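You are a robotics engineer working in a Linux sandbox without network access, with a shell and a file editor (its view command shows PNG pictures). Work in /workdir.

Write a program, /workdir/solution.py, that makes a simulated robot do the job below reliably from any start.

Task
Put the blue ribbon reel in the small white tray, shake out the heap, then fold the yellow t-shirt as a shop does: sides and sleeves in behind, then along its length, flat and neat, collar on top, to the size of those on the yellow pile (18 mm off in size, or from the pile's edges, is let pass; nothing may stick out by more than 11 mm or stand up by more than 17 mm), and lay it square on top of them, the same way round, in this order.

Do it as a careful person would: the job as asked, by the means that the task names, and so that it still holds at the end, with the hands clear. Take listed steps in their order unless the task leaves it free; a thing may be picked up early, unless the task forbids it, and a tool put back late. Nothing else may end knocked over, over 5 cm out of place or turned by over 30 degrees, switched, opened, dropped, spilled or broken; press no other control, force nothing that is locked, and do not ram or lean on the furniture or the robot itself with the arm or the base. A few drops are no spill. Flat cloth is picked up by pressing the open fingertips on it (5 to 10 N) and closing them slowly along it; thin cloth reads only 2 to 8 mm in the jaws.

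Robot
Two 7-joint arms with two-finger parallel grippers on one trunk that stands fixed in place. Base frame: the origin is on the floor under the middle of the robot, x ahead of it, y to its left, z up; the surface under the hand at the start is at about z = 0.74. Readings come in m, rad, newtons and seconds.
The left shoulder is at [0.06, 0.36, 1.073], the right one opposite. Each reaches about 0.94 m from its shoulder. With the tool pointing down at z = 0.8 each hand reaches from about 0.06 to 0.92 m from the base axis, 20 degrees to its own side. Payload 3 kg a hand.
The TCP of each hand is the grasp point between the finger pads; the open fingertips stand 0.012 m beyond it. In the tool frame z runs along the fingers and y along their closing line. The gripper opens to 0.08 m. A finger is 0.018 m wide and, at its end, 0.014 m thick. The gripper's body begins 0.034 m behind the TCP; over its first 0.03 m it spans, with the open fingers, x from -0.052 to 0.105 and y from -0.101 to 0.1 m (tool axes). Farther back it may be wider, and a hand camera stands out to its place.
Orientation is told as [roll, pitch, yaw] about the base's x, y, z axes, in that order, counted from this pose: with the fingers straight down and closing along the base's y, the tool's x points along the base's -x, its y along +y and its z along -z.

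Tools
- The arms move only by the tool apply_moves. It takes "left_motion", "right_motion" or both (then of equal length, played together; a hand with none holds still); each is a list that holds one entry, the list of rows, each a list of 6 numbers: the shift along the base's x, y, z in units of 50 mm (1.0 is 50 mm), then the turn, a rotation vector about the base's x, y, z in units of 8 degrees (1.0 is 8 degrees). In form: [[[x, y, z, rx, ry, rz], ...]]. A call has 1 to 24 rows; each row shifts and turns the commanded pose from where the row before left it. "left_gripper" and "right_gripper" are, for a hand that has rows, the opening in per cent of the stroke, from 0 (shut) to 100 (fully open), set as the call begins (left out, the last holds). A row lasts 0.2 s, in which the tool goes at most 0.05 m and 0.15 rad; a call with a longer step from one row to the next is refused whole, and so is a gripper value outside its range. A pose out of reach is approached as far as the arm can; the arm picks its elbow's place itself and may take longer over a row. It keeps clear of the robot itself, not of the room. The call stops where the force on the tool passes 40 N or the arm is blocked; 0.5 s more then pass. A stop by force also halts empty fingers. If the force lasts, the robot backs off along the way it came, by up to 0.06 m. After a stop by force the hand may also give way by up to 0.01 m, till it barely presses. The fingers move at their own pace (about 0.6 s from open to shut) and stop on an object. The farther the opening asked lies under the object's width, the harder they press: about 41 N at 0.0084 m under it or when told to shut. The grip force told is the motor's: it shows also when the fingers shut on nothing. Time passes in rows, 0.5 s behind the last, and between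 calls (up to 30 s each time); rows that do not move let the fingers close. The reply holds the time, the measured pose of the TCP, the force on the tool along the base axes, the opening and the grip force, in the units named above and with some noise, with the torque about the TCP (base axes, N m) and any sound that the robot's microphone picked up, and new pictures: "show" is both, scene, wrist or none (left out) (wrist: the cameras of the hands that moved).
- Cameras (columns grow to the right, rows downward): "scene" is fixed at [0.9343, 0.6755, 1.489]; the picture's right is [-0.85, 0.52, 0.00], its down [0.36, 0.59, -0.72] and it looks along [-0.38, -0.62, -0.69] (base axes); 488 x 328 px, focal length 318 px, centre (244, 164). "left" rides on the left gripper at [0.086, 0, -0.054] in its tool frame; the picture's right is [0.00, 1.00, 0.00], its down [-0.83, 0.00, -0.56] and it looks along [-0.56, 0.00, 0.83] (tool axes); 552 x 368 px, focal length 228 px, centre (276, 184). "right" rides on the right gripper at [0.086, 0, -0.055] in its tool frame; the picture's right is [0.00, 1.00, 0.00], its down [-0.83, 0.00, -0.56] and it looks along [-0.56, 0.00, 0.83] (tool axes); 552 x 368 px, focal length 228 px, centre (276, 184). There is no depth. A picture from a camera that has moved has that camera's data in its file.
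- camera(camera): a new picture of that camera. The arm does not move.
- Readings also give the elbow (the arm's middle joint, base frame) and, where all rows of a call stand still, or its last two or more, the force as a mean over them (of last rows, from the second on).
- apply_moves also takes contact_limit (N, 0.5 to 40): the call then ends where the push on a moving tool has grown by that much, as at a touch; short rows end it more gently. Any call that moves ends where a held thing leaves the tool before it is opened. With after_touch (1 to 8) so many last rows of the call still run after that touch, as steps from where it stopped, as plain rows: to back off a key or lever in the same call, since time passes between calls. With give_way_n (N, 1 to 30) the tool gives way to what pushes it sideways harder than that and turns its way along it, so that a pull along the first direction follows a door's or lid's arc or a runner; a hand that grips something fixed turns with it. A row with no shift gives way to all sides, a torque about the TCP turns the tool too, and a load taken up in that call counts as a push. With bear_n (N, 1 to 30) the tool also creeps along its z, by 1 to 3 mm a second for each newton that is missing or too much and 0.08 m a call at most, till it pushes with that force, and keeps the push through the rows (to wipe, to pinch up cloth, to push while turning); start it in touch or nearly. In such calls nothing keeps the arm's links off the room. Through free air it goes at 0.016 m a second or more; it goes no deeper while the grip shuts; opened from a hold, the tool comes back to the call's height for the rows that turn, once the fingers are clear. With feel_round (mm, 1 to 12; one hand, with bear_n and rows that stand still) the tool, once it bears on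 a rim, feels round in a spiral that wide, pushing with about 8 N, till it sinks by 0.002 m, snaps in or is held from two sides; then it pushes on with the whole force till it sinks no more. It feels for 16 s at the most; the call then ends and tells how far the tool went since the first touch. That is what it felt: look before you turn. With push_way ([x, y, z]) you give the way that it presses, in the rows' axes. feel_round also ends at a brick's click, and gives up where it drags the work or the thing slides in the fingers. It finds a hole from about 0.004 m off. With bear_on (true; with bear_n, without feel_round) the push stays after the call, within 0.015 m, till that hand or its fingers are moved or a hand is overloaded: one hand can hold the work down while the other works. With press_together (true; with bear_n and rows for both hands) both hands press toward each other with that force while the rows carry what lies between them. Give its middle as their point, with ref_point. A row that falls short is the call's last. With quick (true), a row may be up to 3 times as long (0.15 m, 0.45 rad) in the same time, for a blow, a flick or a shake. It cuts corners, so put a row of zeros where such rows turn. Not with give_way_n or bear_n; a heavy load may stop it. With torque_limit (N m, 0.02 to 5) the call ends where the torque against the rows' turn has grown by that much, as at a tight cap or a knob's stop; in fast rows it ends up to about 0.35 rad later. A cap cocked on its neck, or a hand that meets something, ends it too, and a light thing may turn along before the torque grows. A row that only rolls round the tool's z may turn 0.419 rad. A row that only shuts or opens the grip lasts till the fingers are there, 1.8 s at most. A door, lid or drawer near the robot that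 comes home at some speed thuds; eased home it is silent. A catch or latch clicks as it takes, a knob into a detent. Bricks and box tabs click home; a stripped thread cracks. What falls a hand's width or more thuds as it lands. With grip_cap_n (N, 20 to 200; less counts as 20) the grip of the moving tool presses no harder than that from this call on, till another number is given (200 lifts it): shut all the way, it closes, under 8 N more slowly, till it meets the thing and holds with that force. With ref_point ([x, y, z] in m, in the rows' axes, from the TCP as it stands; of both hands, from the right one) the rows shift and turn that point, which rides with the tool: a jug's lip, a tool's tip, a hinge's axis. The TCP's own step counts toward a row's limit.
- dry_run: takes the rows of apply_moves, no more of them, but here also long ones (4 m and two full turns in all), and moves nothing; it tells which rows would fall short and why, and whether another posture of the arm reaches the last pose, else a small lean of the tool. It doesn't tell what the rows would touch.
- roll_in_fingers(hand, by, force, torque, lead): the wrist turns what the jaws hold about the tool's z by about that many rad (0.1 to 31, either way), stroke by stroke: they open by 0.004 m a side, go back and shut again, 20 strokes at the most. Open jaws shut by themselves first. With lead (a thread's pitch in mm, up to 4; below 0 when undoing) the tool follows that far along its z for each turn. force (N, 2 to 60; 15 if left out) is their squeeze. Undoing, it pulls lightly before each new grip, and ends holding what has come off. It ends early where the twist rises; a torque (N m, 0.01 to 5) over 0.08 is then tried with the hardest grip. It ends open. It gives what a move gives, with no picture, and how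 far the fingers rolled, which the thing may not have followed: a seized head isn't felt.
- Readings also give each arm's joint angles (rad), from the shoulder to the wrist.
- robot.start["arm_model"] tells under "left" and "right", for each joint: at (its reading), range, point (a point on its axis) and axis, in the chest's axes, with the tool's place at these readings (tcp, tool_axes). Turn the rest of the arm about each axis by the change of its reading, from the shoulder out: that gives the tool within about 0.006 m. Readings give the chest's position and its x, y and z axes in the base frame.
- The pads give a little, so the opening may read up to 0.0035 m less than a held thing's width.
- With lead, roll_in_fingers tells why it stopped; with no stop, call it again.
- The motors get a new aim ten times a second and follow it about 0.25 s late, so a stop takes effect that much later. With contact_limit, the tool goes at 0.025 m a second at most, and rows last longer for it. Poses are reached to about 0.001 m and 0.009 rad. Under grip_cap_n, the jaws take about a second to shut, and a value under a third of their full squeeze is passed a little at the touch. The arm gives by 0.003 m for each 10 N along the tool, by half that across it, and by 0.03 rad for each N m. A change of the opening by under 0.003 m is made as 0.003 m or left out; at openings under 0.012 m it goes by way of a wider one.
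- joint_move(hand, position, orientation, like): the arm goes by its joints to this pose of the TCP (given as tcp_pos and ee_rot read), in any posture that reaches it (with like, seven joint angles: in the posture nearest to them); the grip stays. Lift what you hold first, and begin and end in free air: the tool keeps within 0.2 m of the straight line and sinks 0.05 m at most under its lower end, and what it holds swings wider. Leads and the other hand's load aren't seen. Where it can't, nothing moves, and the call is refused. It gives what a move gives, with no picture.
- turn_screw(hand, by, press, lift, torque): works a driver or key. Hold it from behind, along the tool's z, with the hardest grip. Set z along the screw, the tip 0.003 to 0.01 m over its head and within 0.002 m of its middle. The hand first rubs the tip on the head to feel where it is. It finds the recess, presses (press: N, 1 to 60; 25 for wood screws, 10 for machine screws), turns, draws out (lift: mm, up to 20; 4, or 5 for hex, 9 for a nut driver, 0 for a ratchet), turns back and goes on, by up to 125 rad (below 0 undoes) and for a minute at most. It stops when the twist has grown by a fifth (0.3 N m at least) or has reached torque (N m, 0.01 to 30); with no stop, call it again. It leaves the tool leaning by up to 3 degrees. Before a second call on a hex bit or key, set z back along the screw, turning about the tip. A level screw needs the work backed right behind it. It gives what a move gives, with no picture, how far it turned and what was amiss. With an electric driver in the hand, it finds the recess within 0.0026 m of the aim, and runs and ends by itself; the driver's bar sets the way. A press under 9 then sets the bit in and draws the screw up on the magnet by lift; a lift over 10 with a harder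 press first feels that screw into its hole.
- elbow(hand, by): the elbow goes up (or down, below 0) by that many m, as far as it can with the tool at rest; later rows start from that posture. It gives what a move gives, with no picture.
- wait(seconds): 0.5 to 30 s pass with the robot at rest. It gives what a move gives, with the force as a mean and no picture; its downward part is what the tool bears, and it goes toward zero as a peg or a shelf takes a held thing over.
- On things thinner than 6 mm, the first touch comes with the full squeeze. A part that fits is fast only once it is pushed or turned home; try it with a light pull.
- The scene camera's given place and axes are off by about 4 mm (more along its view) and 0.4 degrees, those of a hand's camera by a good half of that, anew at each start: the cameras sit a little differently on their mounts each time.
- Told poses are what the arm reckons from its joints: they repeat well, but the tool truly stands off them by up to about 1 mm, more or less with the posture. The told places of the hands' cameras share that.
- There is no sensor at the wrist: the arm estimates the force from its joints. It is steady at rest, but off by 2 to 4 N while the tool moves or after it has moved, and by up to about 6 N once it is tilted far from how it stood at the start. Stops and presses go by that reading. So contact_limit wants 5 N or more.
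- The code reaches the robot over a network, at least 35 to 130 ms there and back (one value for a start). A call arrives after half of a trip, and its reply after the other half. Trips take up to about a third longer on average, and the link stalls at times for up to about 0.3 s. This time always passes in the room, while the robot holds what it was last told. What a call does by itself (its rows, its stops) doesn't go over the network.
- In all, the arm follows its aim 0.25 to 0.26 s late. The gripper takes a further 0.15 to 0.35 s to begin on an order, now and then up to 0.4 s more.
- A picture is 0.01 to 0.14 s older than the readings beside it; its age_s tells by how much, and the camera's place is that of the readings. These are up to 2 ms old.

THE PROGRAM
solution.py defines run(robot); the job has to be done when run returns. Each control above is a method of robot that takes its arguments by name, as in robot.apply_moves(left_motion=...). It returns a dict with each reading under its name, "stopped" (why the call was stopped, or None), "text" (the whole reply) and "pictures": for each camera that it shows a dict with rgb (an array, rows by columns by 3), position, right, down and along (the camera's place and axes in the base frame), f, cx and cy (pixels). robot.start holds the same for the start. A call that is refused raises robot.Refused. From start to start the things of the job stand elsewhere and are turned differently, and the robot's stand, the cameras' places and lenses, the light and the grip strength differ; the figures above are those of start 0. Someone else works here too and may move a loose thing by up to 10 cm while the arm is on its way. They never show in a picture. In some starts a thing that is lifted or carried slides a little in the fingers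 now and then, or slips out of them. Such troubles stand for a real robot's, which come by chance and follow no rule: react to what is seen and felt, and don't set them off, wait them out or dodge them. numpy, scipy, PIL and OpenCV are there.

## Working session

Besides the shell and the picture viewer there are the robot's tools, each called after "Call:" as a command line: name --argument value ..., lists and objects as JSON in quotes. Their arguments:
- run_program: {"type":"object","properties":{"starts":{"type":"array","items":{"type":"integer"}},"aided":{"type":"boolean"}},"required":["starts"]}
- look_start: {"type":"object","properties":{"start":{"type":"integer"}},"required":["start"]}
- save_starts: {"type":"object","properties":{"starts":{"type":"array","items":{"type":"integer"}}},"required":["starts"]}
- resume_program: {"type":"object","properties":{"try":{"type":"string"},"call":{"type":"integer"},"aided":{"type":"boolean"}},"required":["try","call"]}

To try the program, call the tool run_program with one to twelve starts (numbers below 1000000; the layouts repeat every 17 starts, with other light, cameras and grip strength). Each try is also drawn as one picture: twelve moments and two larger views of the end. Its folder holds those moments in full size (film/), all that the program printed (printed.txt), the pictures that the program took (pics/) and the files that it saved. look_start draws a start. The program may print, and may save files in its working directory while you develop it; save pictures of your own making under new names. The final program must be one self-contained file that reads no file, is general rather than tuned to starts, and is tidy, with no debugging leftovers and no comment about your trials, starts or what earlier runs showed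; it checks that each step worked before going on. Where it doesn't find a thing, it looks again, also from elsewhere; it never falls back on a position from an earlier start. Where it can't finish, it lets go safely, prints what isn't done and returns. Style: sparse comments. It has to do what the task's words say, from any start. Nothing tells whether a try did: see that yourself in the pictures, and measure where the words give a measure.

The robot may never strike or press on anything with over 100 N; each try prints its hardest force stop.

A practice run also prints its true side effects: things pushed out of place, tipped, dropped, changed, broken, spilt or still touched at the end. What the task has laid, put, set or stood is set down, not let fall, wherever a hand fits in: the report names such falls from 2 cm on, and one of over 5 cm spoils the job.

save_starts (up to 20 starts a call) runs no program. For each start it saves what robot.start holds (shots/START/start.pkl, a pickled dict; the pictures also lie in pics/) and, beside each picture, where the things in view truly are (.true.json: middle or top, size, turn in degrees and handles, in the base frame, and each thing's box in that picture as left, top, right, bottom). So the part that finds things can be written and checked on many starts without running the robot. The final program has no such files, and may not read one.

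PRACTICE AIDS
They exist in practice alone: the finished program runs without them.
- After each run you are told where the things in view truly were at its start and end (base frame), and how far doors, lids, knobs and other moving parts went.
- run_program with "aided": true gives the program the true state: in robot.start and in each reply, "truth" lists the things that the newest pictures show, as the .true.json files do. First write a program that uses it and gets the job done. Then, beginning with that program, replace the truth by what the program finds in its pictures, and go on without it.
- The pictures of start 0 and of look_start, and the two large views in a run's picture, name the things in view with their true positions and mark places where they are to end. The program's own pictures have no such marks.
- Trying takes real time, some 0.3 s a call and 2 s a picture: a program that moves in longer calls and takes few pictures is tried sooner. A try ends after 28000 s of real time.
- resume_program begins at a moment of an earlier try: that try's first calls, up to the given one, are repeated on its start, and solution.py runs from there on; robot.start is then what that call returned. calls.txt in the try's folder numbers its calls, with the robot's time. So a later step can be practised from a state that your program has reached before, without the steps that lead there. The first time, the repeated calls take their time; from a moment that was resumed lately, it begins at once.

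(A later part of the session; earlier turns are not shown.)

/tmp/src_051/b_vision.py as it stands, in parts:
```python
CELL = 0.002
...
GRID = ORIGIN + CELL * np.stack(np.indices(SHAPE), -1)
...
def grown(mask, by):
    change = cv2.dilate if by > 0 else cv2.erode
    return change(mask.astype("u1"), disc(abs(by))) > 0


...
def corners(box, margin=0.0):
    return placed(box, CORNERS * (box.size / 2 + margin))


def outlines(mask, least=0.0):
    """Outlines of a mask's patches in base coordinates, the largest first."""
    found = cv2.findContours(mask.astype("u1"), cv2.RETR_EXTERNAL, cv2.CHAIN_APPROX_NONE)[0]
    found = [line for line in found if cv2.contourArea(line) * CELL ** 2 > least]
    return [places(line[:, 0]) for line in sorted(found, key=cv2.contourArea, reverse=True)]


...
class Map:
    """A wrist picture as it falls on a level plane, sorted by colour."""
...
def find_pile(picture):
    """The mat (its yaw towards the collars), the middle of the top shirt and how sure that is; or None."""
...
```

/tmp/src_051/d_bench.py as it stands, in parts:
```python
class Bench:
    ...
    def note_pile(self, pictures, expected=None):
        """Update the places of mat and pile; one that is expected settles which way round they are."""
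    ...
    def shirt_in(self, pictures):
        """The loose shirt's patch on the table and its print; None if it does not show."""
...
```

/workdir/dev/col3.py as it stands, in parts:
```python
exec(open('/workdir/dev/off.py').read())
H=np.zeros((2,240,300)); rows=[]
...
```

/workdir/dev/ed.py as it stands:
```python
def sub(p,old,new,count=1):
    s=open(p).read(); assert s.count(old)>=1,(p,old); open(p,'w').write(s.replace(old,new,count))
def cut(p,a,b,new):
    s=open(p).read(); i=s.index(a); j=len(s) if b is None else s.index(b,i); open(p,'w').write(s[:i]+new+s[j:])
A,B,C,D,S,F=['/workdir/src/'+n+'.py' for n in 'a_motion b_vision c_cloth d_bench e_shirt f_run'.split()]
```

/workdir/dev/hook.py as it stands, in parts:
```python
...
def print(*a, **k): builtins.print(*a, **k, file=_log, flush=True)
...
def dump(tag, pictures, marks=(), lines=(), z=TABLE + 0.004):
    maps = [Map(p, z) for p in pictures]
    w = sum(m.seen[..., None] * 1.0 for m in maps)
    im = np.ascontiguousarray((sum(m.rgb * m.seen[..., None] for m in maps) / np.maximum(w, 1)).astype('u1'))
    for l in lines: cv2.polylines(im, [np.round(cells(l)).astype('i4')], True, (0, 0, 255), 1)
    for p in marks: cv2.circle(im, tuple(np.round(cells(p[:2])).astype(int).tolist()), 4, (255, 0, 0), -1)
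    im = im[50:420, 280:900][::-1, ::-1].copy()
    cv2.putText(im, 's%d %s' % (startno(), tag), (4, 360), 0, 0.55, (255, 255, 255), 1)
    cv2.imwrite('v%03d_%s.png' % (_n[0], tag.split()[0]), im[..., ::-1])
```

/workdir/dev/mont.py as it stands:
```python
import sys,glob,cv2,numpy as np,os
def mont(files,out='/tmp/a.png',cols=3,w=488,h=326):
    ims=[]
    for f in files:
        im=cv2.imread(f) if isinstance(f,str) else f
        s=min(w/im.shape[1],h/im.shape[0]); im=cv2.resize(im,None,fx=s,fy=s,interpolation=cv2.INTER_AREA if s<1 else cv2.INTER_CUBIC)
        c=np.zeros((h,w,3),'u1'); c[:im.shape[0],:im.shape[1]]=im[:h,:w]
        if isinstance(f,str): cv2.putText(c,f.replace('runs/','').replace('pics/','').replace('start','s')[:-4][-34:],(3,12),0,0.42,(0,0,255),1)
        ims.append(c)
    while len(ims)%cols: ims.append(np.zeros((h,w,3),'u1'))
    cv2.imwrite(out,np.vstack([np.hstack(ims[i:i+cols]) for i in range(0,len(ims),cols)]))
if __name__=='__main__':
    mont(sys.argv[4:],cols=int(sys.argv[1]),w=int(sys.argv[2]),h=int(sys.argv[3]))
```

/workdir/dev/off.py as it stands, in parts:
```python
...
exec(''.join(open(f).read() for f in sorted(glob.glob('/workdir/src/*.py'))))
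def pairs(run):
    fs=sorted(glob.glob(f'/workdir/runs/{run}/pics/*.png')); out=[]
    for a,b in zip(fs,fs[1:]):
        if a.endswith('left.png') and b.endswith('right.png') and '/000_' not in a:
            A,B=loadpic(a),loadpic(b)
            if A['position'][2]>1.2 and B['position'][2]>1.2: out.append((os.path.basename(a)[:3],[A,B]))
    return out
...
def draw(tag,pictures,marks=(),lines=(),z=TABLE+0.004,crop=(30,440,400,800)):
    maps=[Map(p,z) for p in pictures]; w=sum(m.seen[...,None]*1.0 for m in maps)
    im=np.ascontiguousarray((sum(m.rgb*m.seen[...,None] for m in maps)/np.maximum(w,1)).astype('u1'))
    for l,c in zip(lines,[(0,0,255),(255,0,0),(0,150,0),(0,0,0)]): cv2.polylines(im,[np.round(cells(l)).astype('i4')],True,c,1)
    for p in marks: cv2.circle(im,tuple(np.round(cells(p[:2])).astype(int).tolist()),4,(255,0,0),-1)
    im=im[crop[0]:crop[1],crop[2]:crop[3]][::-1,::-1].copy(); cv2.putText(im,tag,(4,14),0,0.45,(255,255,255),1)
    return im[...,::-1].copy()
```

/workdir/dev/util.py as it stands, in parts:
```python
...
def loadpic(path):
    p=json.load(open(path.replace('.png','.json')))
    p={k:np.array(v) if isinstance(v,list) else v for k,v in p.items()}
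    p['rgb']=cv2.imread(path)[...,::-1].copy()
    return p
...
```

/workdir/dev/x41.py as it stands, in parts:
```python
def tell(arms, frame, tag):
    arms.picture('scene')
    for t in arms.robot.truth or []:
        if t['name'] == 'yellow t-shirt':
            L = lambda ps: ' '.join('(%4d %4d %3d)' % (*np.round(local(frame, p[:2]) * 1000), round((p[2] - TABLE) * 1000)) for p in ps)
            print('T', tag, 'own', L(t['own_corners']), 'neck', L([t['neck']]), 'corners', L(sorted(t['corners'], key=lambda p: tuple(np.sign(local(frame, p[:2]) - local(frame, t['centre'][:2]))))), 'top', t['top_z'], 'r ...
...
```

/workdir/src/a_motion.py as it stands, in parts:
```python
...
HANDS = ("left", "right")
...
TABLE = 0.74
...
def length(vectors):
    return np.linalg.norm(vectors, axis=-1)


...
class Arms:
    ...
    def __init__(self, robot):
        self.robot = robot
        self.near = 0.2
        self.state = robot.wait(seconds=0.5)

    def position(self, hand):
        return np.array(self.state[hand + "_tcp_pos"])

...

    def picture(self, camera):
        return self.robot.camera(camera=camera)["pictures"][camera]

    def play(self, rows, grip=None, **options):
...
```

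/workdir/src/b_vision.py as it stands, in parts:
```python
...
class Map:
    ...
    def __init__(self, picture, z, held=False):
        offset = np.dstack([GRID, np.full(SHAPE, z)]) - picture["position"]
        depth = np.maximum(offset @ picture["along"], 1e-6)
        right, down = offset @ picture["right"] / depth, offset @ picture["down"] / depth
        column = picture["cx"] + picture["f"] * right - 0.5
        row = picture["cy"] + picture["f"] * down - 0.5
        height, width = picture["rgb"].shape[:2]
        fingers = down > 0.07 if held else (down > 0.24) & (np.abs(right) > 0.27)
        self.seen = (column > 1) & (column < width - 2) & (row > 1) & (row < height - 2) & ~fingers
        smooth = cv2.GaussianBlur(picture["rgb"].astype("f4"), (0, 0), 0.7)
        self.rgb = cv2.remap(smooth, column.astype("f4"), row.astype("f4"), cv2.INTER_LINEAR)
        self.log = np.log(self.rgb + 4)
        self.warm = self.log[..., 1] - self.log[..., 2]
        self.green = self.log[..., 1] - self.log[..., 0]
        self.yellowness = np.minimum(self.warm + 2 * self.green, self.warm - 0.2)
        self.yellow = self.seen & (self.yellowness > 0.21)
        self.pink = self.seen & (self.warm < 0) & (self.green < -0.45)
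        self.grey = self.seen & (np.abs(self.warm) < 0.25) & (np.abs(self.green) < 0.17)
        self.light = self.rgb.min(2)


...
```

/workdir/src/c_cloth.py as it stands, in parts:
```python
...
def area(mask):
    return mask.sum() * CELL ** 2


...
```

```bash
cd /workdir && cp -r src /tmp/src_052 && python3 - <<'E'
exec(open('/workdir/dev/ed.py').read())
sub(A,"""        self.near = 0.2
        self.state""","""        self.near = 0.2
        self.gains = dict.fromkeys(HANDS, 1.0)
        self.state""")
sub(A,"""    def picture(self, camera):
        return self.robot.camera(camera=camera)["pictures"][camera]
""","""    def picture(self, hand):
        \"\"\"A wrist picture, its colours balanced on the open white fingers as they look high over the table.\"\"\"
        picture = self.robot.camera(camera=hand)["pictures"][hand]
        if self.position(hand)[2] > TABLE + 0.4:
            white = np.median(picture["rgb"][-33:-3, np.r_[75:110, -110:-75]], (0, 1))
            self.gains[hand] = white.mean() / white
        return dict(picture, rgb=picture["rgb"] * self.gains[hand])
""")
sub(B,"""        self.yellowness = np.minimum(self.warm + 2 * self.green, self.warm - 0.2)
        self.yellow = self.seen & (self.yellowness > 0.21)""","""        self.yellowness = np.minimum(self.warm + 2.5 * self.green, self.warm - 0.25)
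        self.yellow = self.seen & (self.yellowness > 0.13)""")
sub('/workdir/dev/off.py',"A,B=loadpic(a),loadpic(b)","A,B=bal(loadpic(a)),bal(loadpic(b))")
sub('/workdir/dev/off.py',"def pairs(run):","""def bal(p):
    white=np.median(p['rgb'][-33:-3, np.r_[75:110,-110:-75]],(0,1)); return dict(p,raw=p['rgb'],rgb=p['rgb']*(white.mean()/white),white=white)
def pairs(run):""")
sub('/workdir/dev/off.py',"/np.maximum(w,1)).astype('u1'))","/np.maximum(w,1)).clip(0,255).astype('u1'))")
sub('/workdir/dev/hook.py',"/ np.maximum(w, 1)).astype('u1'))","/ np.maximum(w, 1)).clip(0, 255).astype('u1'))")
sub('/workdir/dev/x41.py',"arms.picture('scene')","arms.robot.camera(camera='scene')")
E
grep -n "picture(" src/*.py | head -20; python3 - <<'E'
import pickle,numpy as np,glob
np.set_printoptions(precision=2,suppress=True,linewidth=200)
for n in list(range(100,140)):
    s=pickle.load(open(f'/workdir/shots/{n}/start.pkl','rb'))
    o=[]
    for h in ('left','right'):
        p=s['pictures'][h]; P=p['rgb'][-33:-3, np.r_[75:110,-110:-75]]
        w=np.median(P,(0,1)); o.append('%s f%.0f %s sd%s'%(p['rgb'].shape,p['f'],w,P.std((0,1))))
    print(n,*o)
E
```

```text
src/a_motion.py:203:    def picture(self, hand):
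src/d_bench.py:23:        pictures = [arms.picture(hand) for hand in HANDS]
src/d_bench.py:140:            seen = self.seen_in(arms.picture(hand), length(GRID - reel[:2]) < 0.16)
src/d_bench.py:171:            bench.tray = find_tray(arms.picture(hand), length(GRID - bench.tray.centre) < 0.25, True) or bench.tray
src/d_bench.py:174:            view = Map(arms.picture(hand), TABLE + 0.016, held=True)
src/d_bench.py:196:                if self.in_tray(self.arms.picture(hand)):
100 (368, 552, 3) f228 [80. 79. 73.] sd[17.34 18.99 22.34] (368, 552, 3) f228 [ 98.  102.5 100. ] sd[18.05 20.26 24.29]
101 (368, 552, 3) f228 [129. 126. 121.] sd[25.49 26.41 27.86] (368, 552, 3) f228 [100.  94.  82.] sd[24.3  24.86 25.82]
102 (368, 552, 3) f228 [120. 113.  97.] sd[22.38 24.1  26.11] (368, 552, 3) f228 [99. 86. 64.] sd[12.93 13.02 14.29]
103 (368, 552, 3) f228 [126.  126.  118.5] sd[22.52 25.25 27.35] (368, 552, 3) f228 [116. 110. 103.] sd[20.82 22.68 26.03]
104 (368, 552, 3) f228 [161. 158. 158.] sd[40.65 42.19 46.6 ] (368, 552, 3) f228 [110. 106. 100.] sd[15.17 16.67 19.94]
105 (368, 552, 3) f228 [109. 112. 109.] sd[30.11 32.21 34.68] (368, 552, 3) f228 [111. 111. 103.] sd[23.93 26.15 29.41]
106 (368, 552, 3) f228 [133. 138. 130.] sd[29.68 33.58 37.02] (368, 552, 3) f228 [140. 134. 118.] sd[28.49 29.69 32.77]
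107 (368, 552, 3) f228 [163. 152. 138.] sd[30.47 30.81 32.42] (368, 552, 3) f228 [167. 155. 140.] sd[23.8  24.51 25.7 ]
108 (368, 552, 3) f228 [141. 130. 121.] sd[26.13 26.96 30.9 ] (368, 552, 3) f228 [174. 163. 150.] sd[28.99 30.28 34.14]
109 (368, 552, 3) f228 [159. 155. 151.] sd[26.86 28.5  32.36] (368, 552, 3) f228 [145. 136. 123.] sd[25.58 25.23 25.24]
110 (368, 552, 3) f228 [133. 126. 114.] sd[28.64 30.44 33.29] (368, 552, 3) f228 [118. 107.  90.] sd[23.34 22.98 22.51]
111 (368, 552, 3) f228 [112. 108.  97.] sd[27.01 27.32 27.27] (368, 552, 3) f228 [121. 119. 110.] sd[17.82 18.23 18.65]
112 (368, 552, 3) f228 [133. 130. 126.] sd[28.78 30.91 35.21] (368, 552, 3) f228 [125. 126. 125.] sd[18.47 20.38 23.33]
113 (368, 552, 3) f228 [183. 182. 180.] sd[30.82 33.13 37.57] (368, 552, 3) f228 [133. 131. 128.] sd[36.84 37.04 39.27]
114 (368, 552, 3) f228 [105.  97.  83.] sd[28.31 29.05 30.41] (368, 552, 3) f228 [113. 107.  98.] sd[12.65 13.14 15.02]
115 (368, 552, 3) f228 [100.  97.  91.] sd[26.2  27.71 30.87] (368, 552, 3) f228 [117. 113. 109.] sd[14.61 14.21 15.48]
116 (368, 552, 3) f228 [117. 123. 123.] sd[22.56 25.2  28.58] (368, 552, 3) f228 [106. 107. 100.] sd[27.63 28.64 29.88]
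117 (368, 552, 3) f228 [164. 168. 161.] sd[20.6  22.27 24.07] (368, 552, 3) f228 [100. 101.  94.] sd[27.8  28.75 28.92]
118 (368, 552, 3) f228 [160. 156. 140.] sd[41.73 41.84 41.79] (368, 552, 3) f228 [151. 146. 131.] sd[35.53 34.9  33.24]
119 (368, 552, 3) f228 [129. 134. 138.] sd[27.38 30.73 36.29] (368, 552, 3) f228 [124. 120. 116.] sd[25.55 27.74 32.06]
120 (368, 552, 3) f228 [108.  108.5 105. ] sd[25.81 28.19 30.78] (368, 552, 3) f228 [118. 115. 105.] sd[21.   24.15 29.02]
121 (368, 552, 3) f228 [125. 127. 127.] sd[30.76 34.6  40.2 ] (368, 552, 3) f228 [129. 131. 129.] sd[25.85 28.19 31.45]
122 (368, 552, 3) f228 [117. 111. 100.] sd[16.88 16.69 17.73] (368, 552, 3) f228 [112. 110. 102.] sd[21.91 23.63 25.59]
123 (368, 552, 3) f228 [114. 114. 116.] sd[17.4  19.44 23.93] (368, 552, 3) f228 [110. 107. 103.] sd[12.52 14.26 17.52]
124 (368, 552, 3) f228 [179.5 175.  170. ] sd[37.66 39.08 43.86] (368, 552, 3) f228 [141. 142. 133.] sd[21.2  22.72 24.81]
125 (368, 552, 3) f228 [116. 104.  89.] sd[21.95 22.49 25.05] (368, 552, 3) f228 [119. 108.  89.] sd[18.04 17.36 16.14]
126 (368, 552, 3) f228 [125. 134. 139.] sd[22.31 25.97 30.29] (368, 552, 3) f228 [127. 129. 126.] sd[18.89 20.03 23.24]
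127 (368, 552, 3) f228 [120. 125. 128.] sd[ 9.95 12.01 14.93] (368, 552, 3) f228 [131. 125. 114.] sd[17.36 17.84 19.42]
128 (368, 552, 3) f228 [137. 135. 126.] sd[18.26 21.31 24.04] (368, 552, 3) f228 [128. 121. 106.] sd[13.29 13.58 14.72]
129 (368, 552, 3) f228 [120.  114.5  99. ] sd[19.88 21.46 23.68] (368, 552, 3) f228 [106.  99.  81.] sd[21.83 21.42 22.73]
130 (368, 552, 3) f228 [140. 143. 144.] sd[22.1  24.79 28.43] (368, 552, 3) f228 [110. 108.  96.] sd[23.91 25.76 28.37]
131 (368, 552, 3) f228 [124. 121. 113.] sd[22.52 22.84 24.32] (368, 552, 3) f228 [84.  81.5 73. ] sd[15.63 15.13 15.55]
132 (368, 552, 3) f228 [104. 106. 108.] sd[21.09 23.33 26.79] (368, 552, 3) f228 [ 98. 124. 139.] sd[25.66 32.75 39.53]
133 (368, 552, 3) f228 [143. 137. 126.] sd[32.15 34.79 37.35] (368, 552, 3) f228 [124. 116. 104.] sd[30.77 30.39 30.24]
134 (368, 552, 3) f228 [141. 137. 125.] sd[30.09 31.4  33.02] (368, 552, 3) f228 [98. 88. 73.] sd[8.45 8.73 9.25]
135 (368, 552, 3) f228 [160. 155. 143.] sd[32.34 33.82 35.14] (368, 552, 3) f228 [116. 115. 107.] sd[21.   22.95 25.22]
136 (368, 552, 3) f228 [109. 103.  93.] sd[21.02 21.88 23.52] (368, 552, 3) f228 [130. 124. 113.] sd[21.53 22.51 23.92]
137 (368, 552, 3) f228 [196. 187. 170.] sd[27.2  28.77 30.47] (368, 552, 3) f228 [151. 148. 139.] sd[30.71 32.54 35.41]
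138 (368, 552, 3) f228 [135. 128. 111.] sd[28.95 31.47 34.69] (368, 552, 3) f228 [122. 116. 102.] sd[22.85 24.19 25.95]
139 (368, 552, 3) f228 [117. 115. 106.] sd[25.04 27.86 31.43] (368, 552, 3) f228 [113. 116. 109.] sd[22.64 23.55 23.96]
```

```bash
cd /workdir && cat > dev/cmpwb.py <<'E'
exec(open('/workdir/dev/off.py').read())
OLD={}; exec(''.join(open(f).read() for f in sorted(glob.glob('/tmp/src_052/*.py'))),OLD)
def bench_of(ns,S):
    b=ns['Bench'](None); vars(b).update({k:ns['Box'](*v) if isinstance(v,tuple) and len(v)==3 else v for k,v in S.items()}); return b
rows=[]; ims=[]
for run in sys.argv[1:]:
    P=pairs(run); sts=sorted(glob.glob(f'/workdir/runs/{run}/state*.pkl'))
    S=pickle.load(open(sts[-1],'rb'))['Bench']
    for n,ps in P[:14:2]:
        old=[dict(p,rgb=p['raw']) for p in ps]
        bn,bo=bench_of(globals(),S),bench_of(OLD,S)
        fn,fo=bn.note_pile(ps),bo.note_pile(old)
        if not(fn and fo): print(run,n,'pile new',fn,'old',fo); continue
        a,b=bn.shirt_in(ps),bo.shirt_in(old)
        ar=lambda m: np.nan if m is None else area(m[0])
        per=np.nan if a is None else len(outlines(a[0])[0])*CELL*1.1
        print(run,n,'pile d %.1f mm yaw %.1f'%(1000*length(bn.pile.centre-bo.pile.centre),bn.pile.yaw-bo.pile.yaw),'area new %.4f old %.4f edge shift %.2f mm'%(ar(a),ar(b),1000*(ar(a)-ar(b))/per), 'flower', *[None if m is None else round(area(m[1]),4) for m in (a,b)])
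        if a and b and abs(ar(a)-ar(b))/per>0.0012: ims.append(draw(run[4:]+' '+n,ps,lines=[outlines(a[0])[0],outlines(b[0])[0]],crop=(30,440,250,850)))
if ims: cv2.imwrite('/tmp/a.png',np.vstack([np.hstack((ims+[0*ims[0]]*9)[i:i+3]) for i in range(0,min(len(ims),9),3)]))
E
time python3 dev/cmpwb.py 052_start84 052_start68 052_start71 052_start72 052_start73 052_start75 052_start76 052_start79 052_start80 052_start81 052_start82 052_start83
```

```text
052_start84 003 pile d 6.2 mm yaw 0.3 area new 0.0392 old 0.0427 edge shift -4.29 mm flower 0.0 0.0
052_start84 038 pile d 0.9 mm yaw 0.1 area new 0.0196 old 0.0529 edge shift -50.36 mm flower 0.0 0.0
052_start84 060 pile d 1.5 mm yaw 0.7 area new 0.0652 old 0.0690 edge shift -3.21 mm flower 0.0 0.0
052_start84 100 pile d 1.2 mm yaw 0.6 area new 0.1452 old 0.1512 edge shift -3.65 mm flower 0.0 0.0
052_start84 138 pile d 0.9 mm yaw 0.1 area new 0.1764 old 0.1822 edge shift -3.26 mm flower 0.0 0.0
052_start84 171 pile d 2.4 mm yaw 0.3 area new 0.1413 old 0.1464 edge shift -3.12 mm flower 0.0038 0.0036
052_start84 193 pile d 2.0 mm yaw -0.1 area new 0.0922 old 0.0976 edge shift -3.78 mm flower 0.0036 0.0034
052_start68 003 pile d 3.8 mm yaw -0.2 area new 0.0355 old 0.0360 edge shift -0.55 mm flower 0.0 0.0
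052_start68 039 pile d 3.5 mm yaw 0.4 area new 0.0297 old 0.0302 edge shift -0.70 mm flower 0.0 0.0
052_start68 064 pile d 0.3 mm yaw 0.1 area new 0.0685 old 0.0680 edge shift 0.43 mm flower 0.0 0.0
052_start68 104 pile d 22.3 mm yaw -89.2 area new 0.1680 old 0.1687 edge shift -0.39 mm flower 0.0042 0.0042
052_start68 138 pile d 0.3 mm yaw 0.2 area new 0.0932 old 0.0929 edge shift 0.26 mm flower 0.0038 0.0039
052_start68 181 pile d 0.7 mm yaw 0.2 area new nan old nan edge shift nan mm flower None None
052_start68 194 pile d 2.1 mm yaw -1.9 area new nan old nan edge shift nan mm flower None None
052_start71 003 pile d 0.3 mm yaw -0.1 area new 0.0364 old 0.0380 edge shift -1.72 mm flower 0.0 0.0
052_start71 046 pile d 0.5 mm yaw -0.1 area new 0.0300 old 0.0316 edge shift -2.38 mm flower 0.0 0.0
052_start71 069 pile d 1.9 mm yaw 0.1 area new 0.0264 old 0.0268 edge shift -0.65 mm flower 0.0 0.0
052_start71 090 pile d 0.1 mm yaw -0.1 area new 0.0486 old 0.0506 edge shift -2.10 mm flower 0.0 0.0
052_start71 125 pile d 0.1 mm yaw -0.0 area new 0.1103 old 0.1136 edge shift -2.13 mm flower 0.0032 0.0031
052_start71 159 pile d 0.2 mm yaw -0.0 area new 0.1313 old 0.1332 edge shift -1.19 mm flower 0.0001 0.0
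052_start71 194 pile d 0.1 mm yaw -0.1 area new 0.0951 old 0.0965 edge shift -1.02 mm flower 0.0036 0.0035
052_start72 003 pile d 0.3 mm yaw -0.1 area new 0.0336 old 0.0342 edge shift -0.71 mm flower 0.0 0.0
052_start72 039 pile d 0.6 mm yaw -0.2 area new 0.0270 old 0.0274 edge shift -0.55 mm flower 0.0 0.0
052_start72 062 pile d 0.4 mm yaw 0.1 area new 0.0655 old 0.0657 edge shift -0.16 mm flower 0.0 0.0
052_start72 103 pile d 0.5 mm yaw 0.1 area new 0.1201 old 0.1198 edge shift 0.17 mm flower 0.0012 0.0011
052_start72 132 pile d 0.8 mm yaw 0.2 area new 0.1272 old 0.1276 edge shift -0.28 mm flower 0.0022 0.0021
052_start72 170 pile d 0.6 mm yaw 0.1 area new 0.1381 old 0.1386 edge shift -0.30 mm flower 0.004 0.0039
052_start72 191 pile d 0.6 mm yaw 0.0 area new 0.1001 old 0.0994 edge shift 0.42 mm flower 0.005 0.0049
052_start73 003 pile d 0.2 mm yaw -0.0 area new 0.0337 old 0.0355 edge shift -2.04 mm flower 0.0 0.0
052_start73 041 pile d 0.1 mm yaw 0.2 area new 0.0312 old 0.0320 edge shift -1.01 mm flower 0.0 0.0
052_start73 065 pile d 0.1 mm yaw -0.0 area new 0.0542 old 0.0560 edge shift -1.62 mm flower 0.0 0.0
052_start73 107 pile d 0.2 mm yaw -0.0 area new 0.1589 old 0.1613 edge shift -1.40 mm flower 0.0 0.0
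052_start73 143 pile d 0.4 mm yaw -0.0 area new 0.1374 old 0.1389 edge shift -0.93 mm flower 0.0037 0.0037
052_start73 165 pile d 1.2 mm yaw -0.1 area new 0.0958 old 0.0972 edge shift -1.01 mm flower 0.004 0.0039
052_start73 204 pile d 0.5 mm yaw -0.0 area new nan old nan edge shift nan mm flower None None
052_start75 003 pile d 2.5 mm yaw -0.2 area new 0.0355 old 0.0359 edge shift -0.44 mm flower 0.0 0.0
052_start75 031 pile d 1.8 mm yaw -0.3 area new 0.0310 old 0.0314 edge shift -0.48 mm flower 0.0 0.0
052_start75 048 pile d 1.1 mm yaw -0.1 area new 0.0319 old 0.0325 edge shift -0.81 mm flower 0.0 0.0
052_start75 088 pile d 19.9 mm yaw -88.4 area new 0.1236 old 0.1253 edge shift -1.01 mm flower 0.0 0.0
052_start75 125 pile d 0.8 mm yaw 0.1 area new 0.1337 old 0.1339 edge shift -0.14 mm flower 0.0041 0.004
052_start75 146 pile d 0.4 mm yaw -0.0 area new 0.0919 old 0.0924 edge shift -0.39 mm flower 0.0038 0.0037
052_start75 183 pile d 0.7 mm yaw 0.3 area new nan old nan edge shift nan mm flower None None
052_start76 003 pile d 0.9 mm yaw 0.5 area new 0.0337 old 0.0346 edge shift -1.11 mm flower 0.0 0.0
052_start76 039 pile d 0.6 mm yaw 0.7 area new 0.0348 old 0.0359 edge shift -1.29 mm flower 0.0 0.0
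052_start76 066 pile d 0.5 mm yaw 0.2 area new 0.0268 old 0.0278 edge shift -1.54 mm flower 0.0 0.0
052_start76 079 pile d 0.3 mm yaw 0.1 area new 0.0225 old 0.0237 edge shift -1.92 mm flower 0.0 0.0
052_start76 117 pile d 0.4 mm yaw -0.0 area new 0.1021 old 0.1043 edge shift -1.61 mm flower 0.0 0.0
052_start76 153 pile d 0.3 mm yaw 0.0 area new 0.1554 old 0.1576 edge shift -1.26 mm flower 0.0026 0.0024
052_start76 183 pile d 1.5 mm yaw -0.4 area new 0.0890 old 0.0902 edge shift -0.86 mm flower 0.0027 0.0025
052_start79 003 pile d 3.8 mm yaw 0.0 area new 0.0417 old 0.0426 edge shift -1.00 mm flower 0.0 0.0
052_start79 039 pile d 2.9 mm yaw -0.7 area new 0.0287 old 0.0293 edge shift -0.64 mm flower 0.0 0.0
052_start79 063 pile d 3.0 mm yaw 0.0 area new 0.0241 old 0.0248 edge shift -0.89 mm flower 0.0 0.0
052_start79 085 pile d 0.4 mm yaw 0.1 area new 0.0639 old 0.0654 edge shift -1.23 mm flower 0.0 0.0
052_start79 122 pile d 0.4 mm yaw 0.0 area new 0.1669 old 0.1670 edge shift -0.09 mm flower 0.0042 0.0042
052_start79 153 pile d 0.4 mm yaw 0.0 area new 0.0957 old 0.0962 edge shift -0.34 mm flower 0.0038 0.0037
052_start79 204 pile d 0.4 mm yaw 0.1 area new nan old nan edge shift nan mm flower None None
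052_start80 003 pile d 0.3 mm yaw -0.2 area new 0.0278 old 0.0287 edge shift -1.43 mm flower 0.0 0.0
052_start80 031 pile d 0.3 mm yaw 0.2 area new 0.0286 old 0.0293 edge shift -1.03 mm flower 0.0 0.0
052_start80 053 pile d 0.5 mm yaw -0.1 area new 0.0344 old 0.0353 edge shift -1.32 mm flower 0.0 0.0
052_start80 075 pile d 1.4 mm yaw -0.7 area new 0.0619 old 0.0630 edge shift -0.93 mm flower 0.0015 0.0015
052_start80 111 pile d 1.3 mm yaw -0.5 area new 0.1688 old 0.1705 edge shift -1.01 mm flower 0.0 0.0
052_start80 149 pile d 1.0 mm yaw -0.3 area new 0.1420 old 0.1432 edge shift -0.74 mm flower 0.0038 0.0036
052_start80 170 pile d 0.3 mm yaw -0.0 area new 0.0943 old 0.0954 edge shift -0.76 mm flower 0.0036 0.0035
052_start81 003 pile d 0.4 mm yaw 0.1 area new 0.0288 old 0.0286 edge shift 0.25 mm flower 0.0 0.0
052_start81 036 pile d 0.5 mm yaw -0.1 area new 0.0337 old 0.0335 edge shift 0.25 mm flower 0.0 0.0
052_start81 053 pile d 0.0 mm yaw -0.1 area new 0.0358 old 0.0351 edge shift 0.79 mm flower 0.0 0.0
052_start81 092 pile d 0.1 mm yaw 0.0 area new 0.1298 old 0.1285 edge shift 0.73 mm flower 0.0 0.0
052_start81 133 pile d 0.1 mm yaw -0.0 area new 0.1346 old 0.1342 edge shift 0.21 mm flower 0.0033 0.0033
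052_start81 157 pile d 0.5 mm yaw 0.3 area new 0.0947 old 0.0944 edge shift 0.21 mm flower 0.004 0.004
052_start81 195 pile d 1.8 mm yaw 1.2 area new nan old nan edge shift nan mm flower None None
052_start82 003 pile d 0.1 mm yaw 0.0 area new 0.0340 old 0.0342 edge shift -0.21 mm flower 0.0 0.0
052_start82 040 pile d 3.1 mm yaw -0.3 area new 0.0334 old 0.0333 edge shift 0.10 mm flower 0.0 0.0
052_start82 063 pile d 0.4 mm yaw 0.2 area new 0.0624 old 0.0634 edge shift -0.86 mm flower 0.0 0.0
052_start82 100 pile d 0.8 mm yaw 0.2 area new 0.1632 old 0.1635 edge shift -0.21 mm flower 0.0042 0.0041
052_start82 141 pile d 0.7 mm yaw 0.1 area new 0.0912 old 0.0917 edge shift -0.39 mm flower 0.0035 0.0035
052_start82 183 pile d 1.1 mm yaw 0.1 area new nan old nan edge shift nan mm flower None None
052_start82 196 pile d 0.4 mm yaw 0.1 area new nan old nan edge shift nan mm flower None None
052_start83 003 pile d 1.1 mm yaw 0.8 area new 0.0388 old 0.0406 edge shift -2.05 mm flower 0.0 0.0
052_start83 045 pile d 4.2 mm yaw 1.1 area new 0.0234 old 0.0239 edge shift -0.90 mm flower 0.0 0.0
052_start83 064 pile d 0.2 mm yaw 0.0 area new 0.0199 old 0.0210 edge shift -1.77 mm flower 0.0 0.0
052_start83 100 pile d 0.1 mm yaw -0.0 area new 0.1523 old 0.1548 edge shift -1.41 mm flower 0.0042 0.0041
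052_start83 112 pile d 0.3 mm yaw -0.0 area new 0.1522 old 0.1554 edge shift -1.83 mm flower 0.0043 0.0042
052_start83 143 pile d 0.2 mm yaw -0.0 area new 0.0936 old 0.0948 edge shift -0.81 mm flower 0.0034 0.0034
052_start83 187 pile d 0.3 mm yaw 0.0 area new nan old nan edge shift nan mm flower None None
real	1m13.095s
user	1m14.591s
sys	0m1.908s
```

```bash
cd /workdir && cat > /tmp/t.py <<'E'
exec(open('/workdir/dev/off.py').read())
OLD={}; exec(''.join(open(f).read() for f in sorted(glob.glob('/tmp/src_052/*.py'))),OLD)
ims=[]
for run,n in (('052_start68','104'),('052_start75','088'),('052_start84','003')):
    ps=dict(pairs(run))[n]
    for p in ps:
        a,b=find_pile(p),OLD['find_pile'](dict(p,rgb=p['raw']))
        print(run,a,b,sep='\n  ')
        ls=[corners(x[0]) for x in (a,b) if x]
        v=Map(p,TABLE+0.008)
        im=draw(run,[p],lines=ls,crop=(30,400,250,850))
        g=np.dstack([v.grey*255,v.yellow*255,v.pink*255]).astype('u1')[30:400,250:850][::-1,::-1]
        ims.append(np.hstack([im,g]))
cv2.imwrite('/tmp/a.png',cv2.resize(np.vstack(ims),None,fx=0.8,fy=0.8))
E
python3 /tmp/t.py
```

```text
052_start68
  None
  None
052_start68
  (Box(centre=array([ 0.46234736, -0.28996843]), yaw=np.float64(-4.809177729977165), size=array([0.3 , 0.25])), array([ 0.43547636, -0.32188141]), np.float64(0.6358695652173914))
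  (Box(centre=array([ 0.43745739, -0.32606571]), yaw=np.float64(84.42771622231021), size=array([0.3 , 0.25])), array([ 0.43492865, -0.32248085]), np.float64(0.967391304347826))
052_start75
  None
  None
052_start75
  (Box(centre=array([ 0.49787721, -0.30073842]), yaw=np.float64(-4.620629665772611), size=array([0.3 , 0.25])), array([ 0.47254969, -0.32669099]), np.float64(0.6739130434782609))
  (Box(centre=array([ 0.47272344, -0.33003077]), yaw=np.float64(83.75131483928158), size=array([0.3 , 0.25])), array([ 0.47125021, -0.32724639]), np.float64(0.9565217391304348))
052_start84
  (Box(centre=array([ 0.59578943, -0.00182675]), yaw=np.float64(26.296977432587454), size=array([0.3 , 0.25])), array([ 0.58609003, -0.00075712]), np.float64(0.8478260869565217))
  (Box(centre=array([ 0.59576642, -0.00195314]), yaw=np.float64(26.26335411552475), size=array([0.3 , 0.25])), array([ 0.58704869, -0.00175277]), np.float64(0.8206521739130435))
052_start84
  (Box(centre=array([ 0.59664235, -0.00512327]), yaw=np.float64(23.212115045966158), size=array([0.3 , 0.25])), array([ 0.58815086, -0.00937002]), np.float64(0.5652173913043478))
  (Box(centre=array([ 0.59884639, -0.00286627]), yaw=np.float64(25.979265157732982), size=array([0.3 , 0.25])), array([ 0.58791505, -0.01114722]), np.float64(1.0))
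```

View /tmp/a.png

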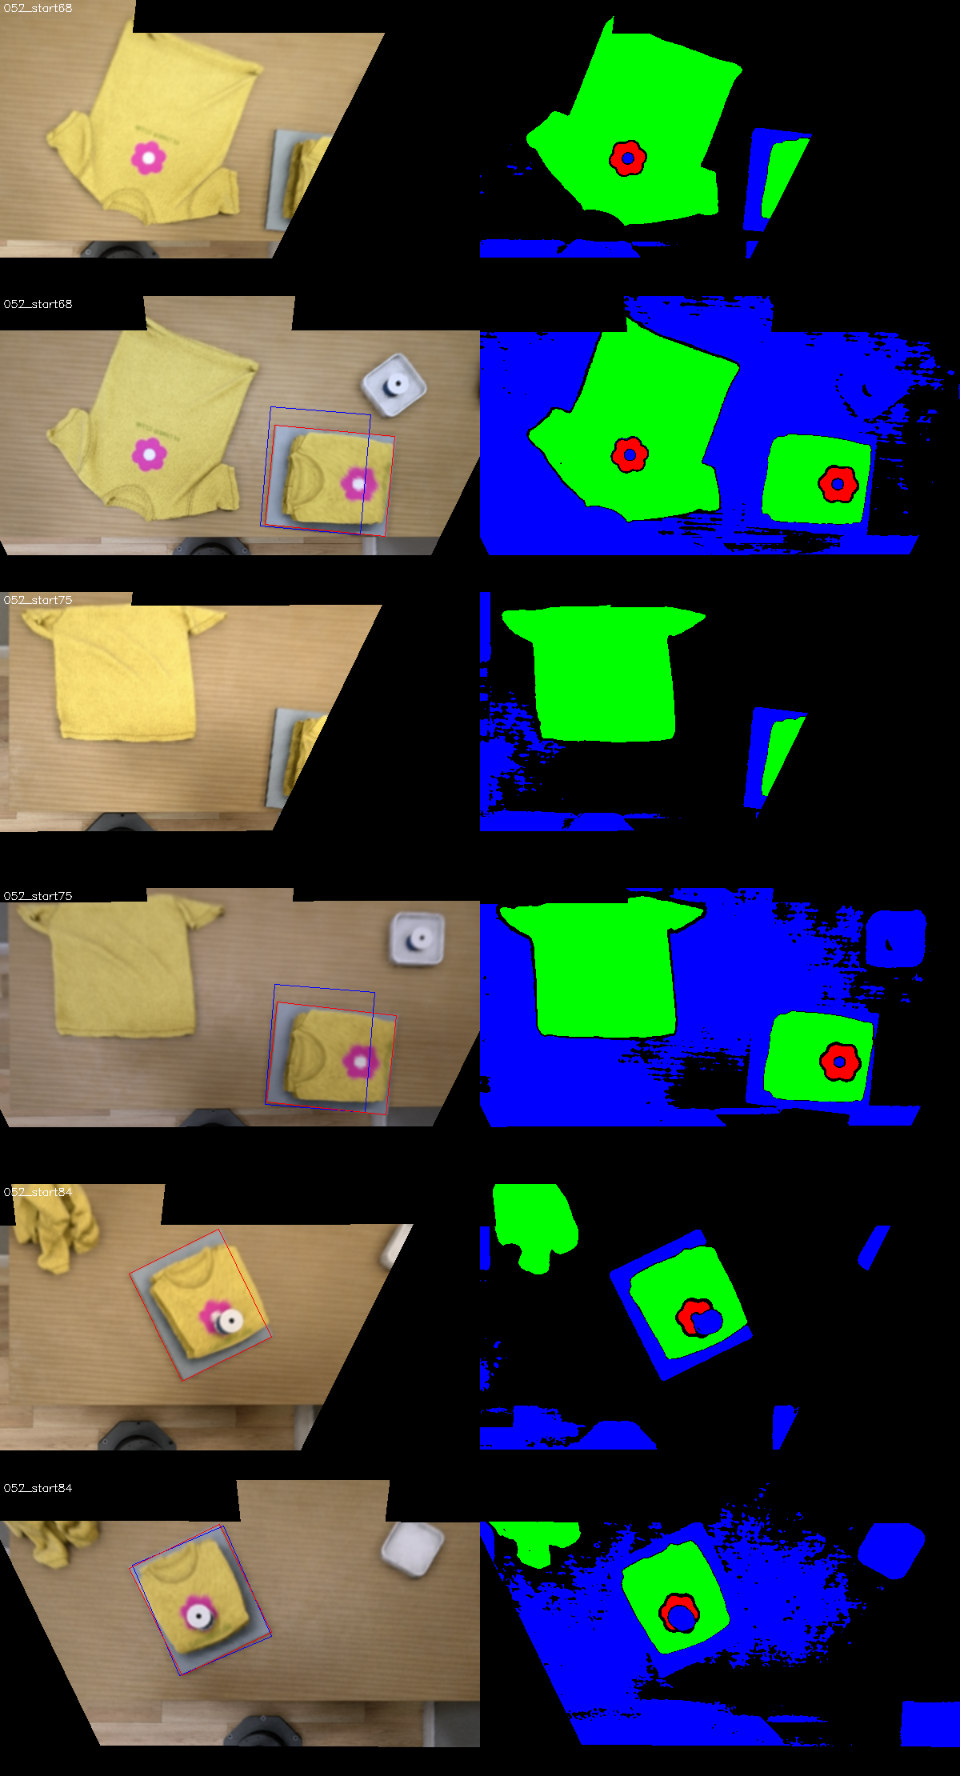

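```bash
cd /workdir && cat > dev/col4.py <<'E'
exec(open('/workdir/dev/off.py').read())
np.set_printoptions(precision=2,suppress=True,linewidth=220)
for run in sorted(os.listdir('/workdir/runs')):
    if run[:3] not in('049','050','051','052'): continue
    P=pairs(run)
    if not P: continue
    S=pickle.load(open(sorted(glob.glob(f'/workdir/runs/{run}/state*.pkl'))[-1],'rb'))['Bench']
    for cam in (0,1):
        out=[]
        for n,ps in P[:14:3]:
            p=ps[cam]; b=Map(p,TABLE); v=Map(dict(p,rgb=p['raw']),TABLE)
            top=v.seen&(GRID[...,0]>S['near']+0.03)&(GRID[...,0]<S['near']+0.72)&(GRID[...,1]<S['left']-0.03)&(GRID[...,1]>S['left']-1.38)&~grown(b.yellow,0.04)
            out.append([np.median(v.warm[top]),np.median(v.green[top])])
        p=P[0][1][cam]; L=np.log(p['raw'][:230:3,::3].astype('f4')+4); w=np.log(p['white']+4)
        c=np.log(np.median(p['raw'][60:230,140:-140],(0,1))+4)
        out=np.array(out)
        print(run,cam,'warm',out[:,0],'green',out[:,1],'first: img %.2f %.2f'%(np.median(L[...,1]-L[...,2]),np.median(L[...,1]-L[...,0])),'centre %.2f %.2f'%(c[1]-c[2],c[1]-c[0]),'finger %.2f %.2f'%(w[1]-w[2],w[1]-w[0]))
E
time python3 dev/col4.py
```

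```text
049_start34 0 warm [0.34 0.33 0.35 0.35 0.34] green [-0.15 -0.15 -0.16 -0.15 -0.15] first: img 0.31 -0.14 centre 0.35 -0.13 finger -0.02 0.05
049_start34 1 warm [0.42 0.4  0.43 0.43 0.41] green [-0.23 -0.22 -0.23 -0.23 -0.22] first: img 0.41 -0.22 centre 0.41 -0.22 finger 0.14 -0.07
049_start36 0 warm [0.34 0.33 0.34 0.33 0.33] green [-0.17 -0.16 -0.17 -0.16 -0.16] first: img 0.32 -0.16 centre 0.35 -0.15 finger 0.09 -0.03
049_start36 1 warm [0.35 0.33 0.35 0.34 0.33] green [-0.2  -0.19 -0.2  -0.2  -0.19] first: img 0.34 -0.19 centre 0.32 -0.19 finger 0.05 -0.03
049_start40 0 warm [0.35 0.33 0.35 0.35 0.35] green [-0.19 -0.19 -0.2  -0.2  -0.2 ] first: img 0.32 -0.18 centre 0.34 -0.18 finger 0.01 0.01
049_start40 1 warm [0.34 0.33 0.34 0.35 0.35] green [-0.19 -0.18 -0.19 -0.19 -0.19] first: img 0.32 -0.18 centre 0.32 -0.20 finger 0.13 -0.04
049_start44 0 warm [0.41 0.39 0.41 0.42 0.39] green [-0.18 -0.18 -0.18 -0.18 -0.18] first: img 0.33 -0.17 centre 0.37 -0.16 finger 0.05 -0.01
049_start44 1 warm [0.42 0.41 0.42 0.43 0.41] green [-0.21 -0.2  -0.21 -0.21 -0.2 ] first: img 0.38 -0.20 centre 0.40 -0.20 finger 0.02 -0.01
051_start47 0 warm [0.38 0.36 0.38 0.38 0.37] green [-0.2  -0.19 -0.2  -0.2  -0.19] first: img 0.35 -0.19 centre 0.38 -0.18 finger 0.03 0.00
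051_start47 1 warm [0.38 0.36 0.39 0.38 0.37] green [-0.18 -0.18 -0.18 -0.18 -0.18] first: img 0.37 -0.17 centre 0.37 -0.17 finger 0.05 0.02
051_start52 0 warm [0.37 0.36 0.38 0.39 0.37] green [-0.17 -0.17 -0.18 -0.18 -0.17] first: img 0.34 -0.17 centre 0.35 -0.16 finger 0.03 0.01
051_start52 1 warm [0.39 0.37 0.41 0.4  0.4 ] green [-0.2  -0.19 -0.2  -0.2  -0.2 ] first: img 0.38 -0.19 centre 0.39 -0.20 finger 0.15 -0.05
051_start53 0 warm [0.33 0.32 0.33 0.32 0.33] green [-0.19 -0.18 -0.19 -0.19 -0.19] first: img 0.32 -0.19 centre 0.37 -0.16 finger 0.03 -0.02
051_start53 1 warm [0.31 0.31 0.32 0.31 0.31] green [-0.18 -0.18 -0.19 -0.19 -0.19] first: img 0.31 -0.18 centre 0.29 -0.17 finger 0.05 -0.03
051_start54 0 warm [0.34 0.34 0.36 0.37 0.37] green [-0.16 -0.16 -0.17 -0.17 -0.17] first: img 0.33 -0.16 centre 0.35 -0.15 finger 0.04 0.01
051_start54 1 warm [0.38 0.36 0.38 0.38 0.39] green [-0.18 -0.17 -0.18 -0.18 -0.18] first: img 0.38 -0.17 centre 0.38 -0.16 finger 0.03 0.02
051_start57 0 warm [0.34 0.32 0.34 0.34 0.33] green [-0.21 -0.2  -0.2  -0.2  -0.2 ] first: img 0.31 -0.20 centre 0.33 -0.18 finger 0.00 -0.01
051_start57 1 warm [0.34 0.32 0.34 0.33 0.32] green [-0.21 -0.2  -0.21 -0.21 -0.21] first: img 0.32 -0.20 centre 0.33 -0.21 finger 0.01 -0.03
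051_start60 0 warm [0.35 0.36 0.37 0.38 0.36] green [-0.19 -0.19 -0.2  -0.2  -0.2 ] first: img 0.32 -0.19 centre 0.34 -0.17 finger -0.01 -0.01
051_start60 1 warm [0.38 0.38 0.38 0.4  0.38] green [-0.21 -0.2  -0.21 -0.21 -0.21] first: img 0.38 -0.20 centre 0.39 -0.20 finger 0.09 -0.06
052_start68 0 warm [0.35 0.33 0.36 0.36 0.35] green [-0.16 -0.16 -0.17 -0.17 -0.17] first: img 0.32 -0.16 centre 0.36 -0.15 finger 0.04 -0.01
052_start68 1 warm [0.36 0.34 0.37 0.36 0.36] green [-0.19 -0.19 -0.2  -0.19 -0.2 ] first: img 0.35 -0.19 centre 0.35 -0.19 finger 0.12 -0.06
052_start71 0 warm [0.38 0.38 0.4  0.41 0.41] green [-0.18 -0.17 -0.18 -0.19 -0.18] first: img 0.35 -0.17 centre 0.36 -0.17 finger 0.01 0.02
052_start71 1 warm [0.42 0.4  0.41 0.43 0.42] green [-0.2  -0.2  -0.2  -0.21 -0.21] first: img 0.41 -0.20 centre 0.42 -0.19 finger 0.06 -0.01
052_start72 0 warm [0.42 0.41 0.43 0.44 0.43] green [-0.21 -0.2  -0.21 -0.21 -0.21] first: img 0.38 -0.20 centre 0.41 -0.19 finger 0.05 -0.02
052_start72 1 warm [0.43 0.42 0.44 0.44 0.44] green [-0.22 -0.21 -0.22 -0.22 -0.22] first: img 0.42 -0.21 centre 0.43 -0.21 finger 0.08 -0.03
052_start73 0 warm [0.31 0.3  0.32 0.31 0.3 ] green [-0.14 -0.14 -0.14 -0.14 -0.14] first: img 0.26 -0.12 centre 0.31 -0.12 finger -0.02 0.06
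052_start73 1 warm [0.35 0.32 0.36 0.34 0.33] green [-0.19 -0.18 -0.19 -0.19 -0.19] first: img 0.32 -0.18 centre 0.33 -0.18 finger -0.01 0.02
052_start75 0 warm [0.36 0.33 0.35 0.34 0.33] green [-0.18 -0.18 -0.18 -0.18 -0.18] first: img 0.29 -0.17 centre 0.32 -0.16 finger 0.03 -0.01
052_start75 1 warm [0.39 0.37 0.4  0.39 0.37] green [-0.2  -0.2  -0.21 -0.2  -0.2 ] first: img 0.36 -0.19 centre 0.39 -0.20 finger 0.12 -0.04
052_start76 0 warm [0.48 0.49 0.49 0.5  0.51] green [-0.22 -0.23 -0.23 -0.23 -0.23] first: img 0.47 -0.22 centre 0.50 -0.20 finger 0.15 -0.07
052_start76 1 warm [0.48 0.49 0.48 0.5  0.5 ] green [-0.21 -0.21 -0.2  -0.21 -0.21] first: img 0.49 -0.20 centre 0.46 -0.20 finger 0.14 -0.05
052_start79 0 warm [0.35 0.32 0.34 0.35 0.32] green [-0.15 -0.15 -0.15 -0.15 -0.15] first: img 0.28 -0.15 centre 0.30 -0.14 finger 0.03 0.01
052_start79 1 warm [0.39 0.37 0.38 0.4  0.37] green [-0.18 -0.18 -0.18 -0.18 -0.18] first: img 0.35 -0.17 centre 0.37 -0.17 finger 0.08 -0.02
052_start80 0 warm [0.4  0.39 0.41 0.42 0.39] green [-0.2  -0.19 -0.2  -0.2  -0.19] first: img 0.36 -0.20 centre 0.38 -0.18 finger 0.06 -0.03
052_start80 1 warm [0.41 0.41 0.41 0.42 0.41] green [-0.18 -0.18 -0.18 -0.18 -0.17] first: img 0.39 -0.17 centre 0.42 -0.18 finger 0.10 0.00
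052_start81 0 warm [0.34 0.32 0.35 0.34 0.32] green [-0.2  -0.19 -0.2  -0.2  -0.19] first: img 0.31 -0.19 centre 0.33 -0.18 finger 0.02 -0.02
052_start81 1 warm [0.32 0.3  0.32 0.32 0.31] green [-0.18 -0.17 -0.18 -0.18 -0.18] first: img 0.30 -0.17 centre 0.32 -0.18 finger 0.02 0.00
052_start82 0 warm [0.36 0.35 0.37 0.37 0.37] green [-0.2  -0.19 -0.2  -0.2  -0.2 ] first: img 0.34 -0.19 centre 0.36 -0.17 finger 0.03 -0.02
052_start82 1 warm [0.38 0.36 0.39 0.38 0.39] green [-0.19 -0.18 -0.19 -0.19 -0.19] first: img 0.37 -0.18 centre 0.36 -0.18 finger 0.16 -0.04
052_start83 0 warm [0.37 0.37 0.4  0.41 0.37] green [-0.18 -0.18 -0.18 -0.18 -0.18] first: img 0.34 -0.18 centre 0.33 -0.17 finger 0.02 0.02
052_start83 1 warm [0.39 0.38 0.41 0.41 0.38] green [-0.19 -0.19 -0.19 -0.19 -0.19] first: img 0.37 -0.19 centre 0.39 -0.17 finger 0.08 -0.01
052_start84 0 warm [0.37 0.36 0.38 0.38 0.38] green [-0.16 -0.16 -0.16 -0.16 -0.16] first: img 0.31 -0.15 centre 0.34 -0.14 finger 0.01 0.04
052_start84 1 warm [0.34 0.32 0.35 0.35 0.34] green [-0.08 -0.07 -0.08 -0.08 -0.08] first: img 0.31 -0.07 centre 0.33 -0.07 finger 0.06 0.09
real	0m34.427s
user	0m34.397s
sys	0m1.415s
```

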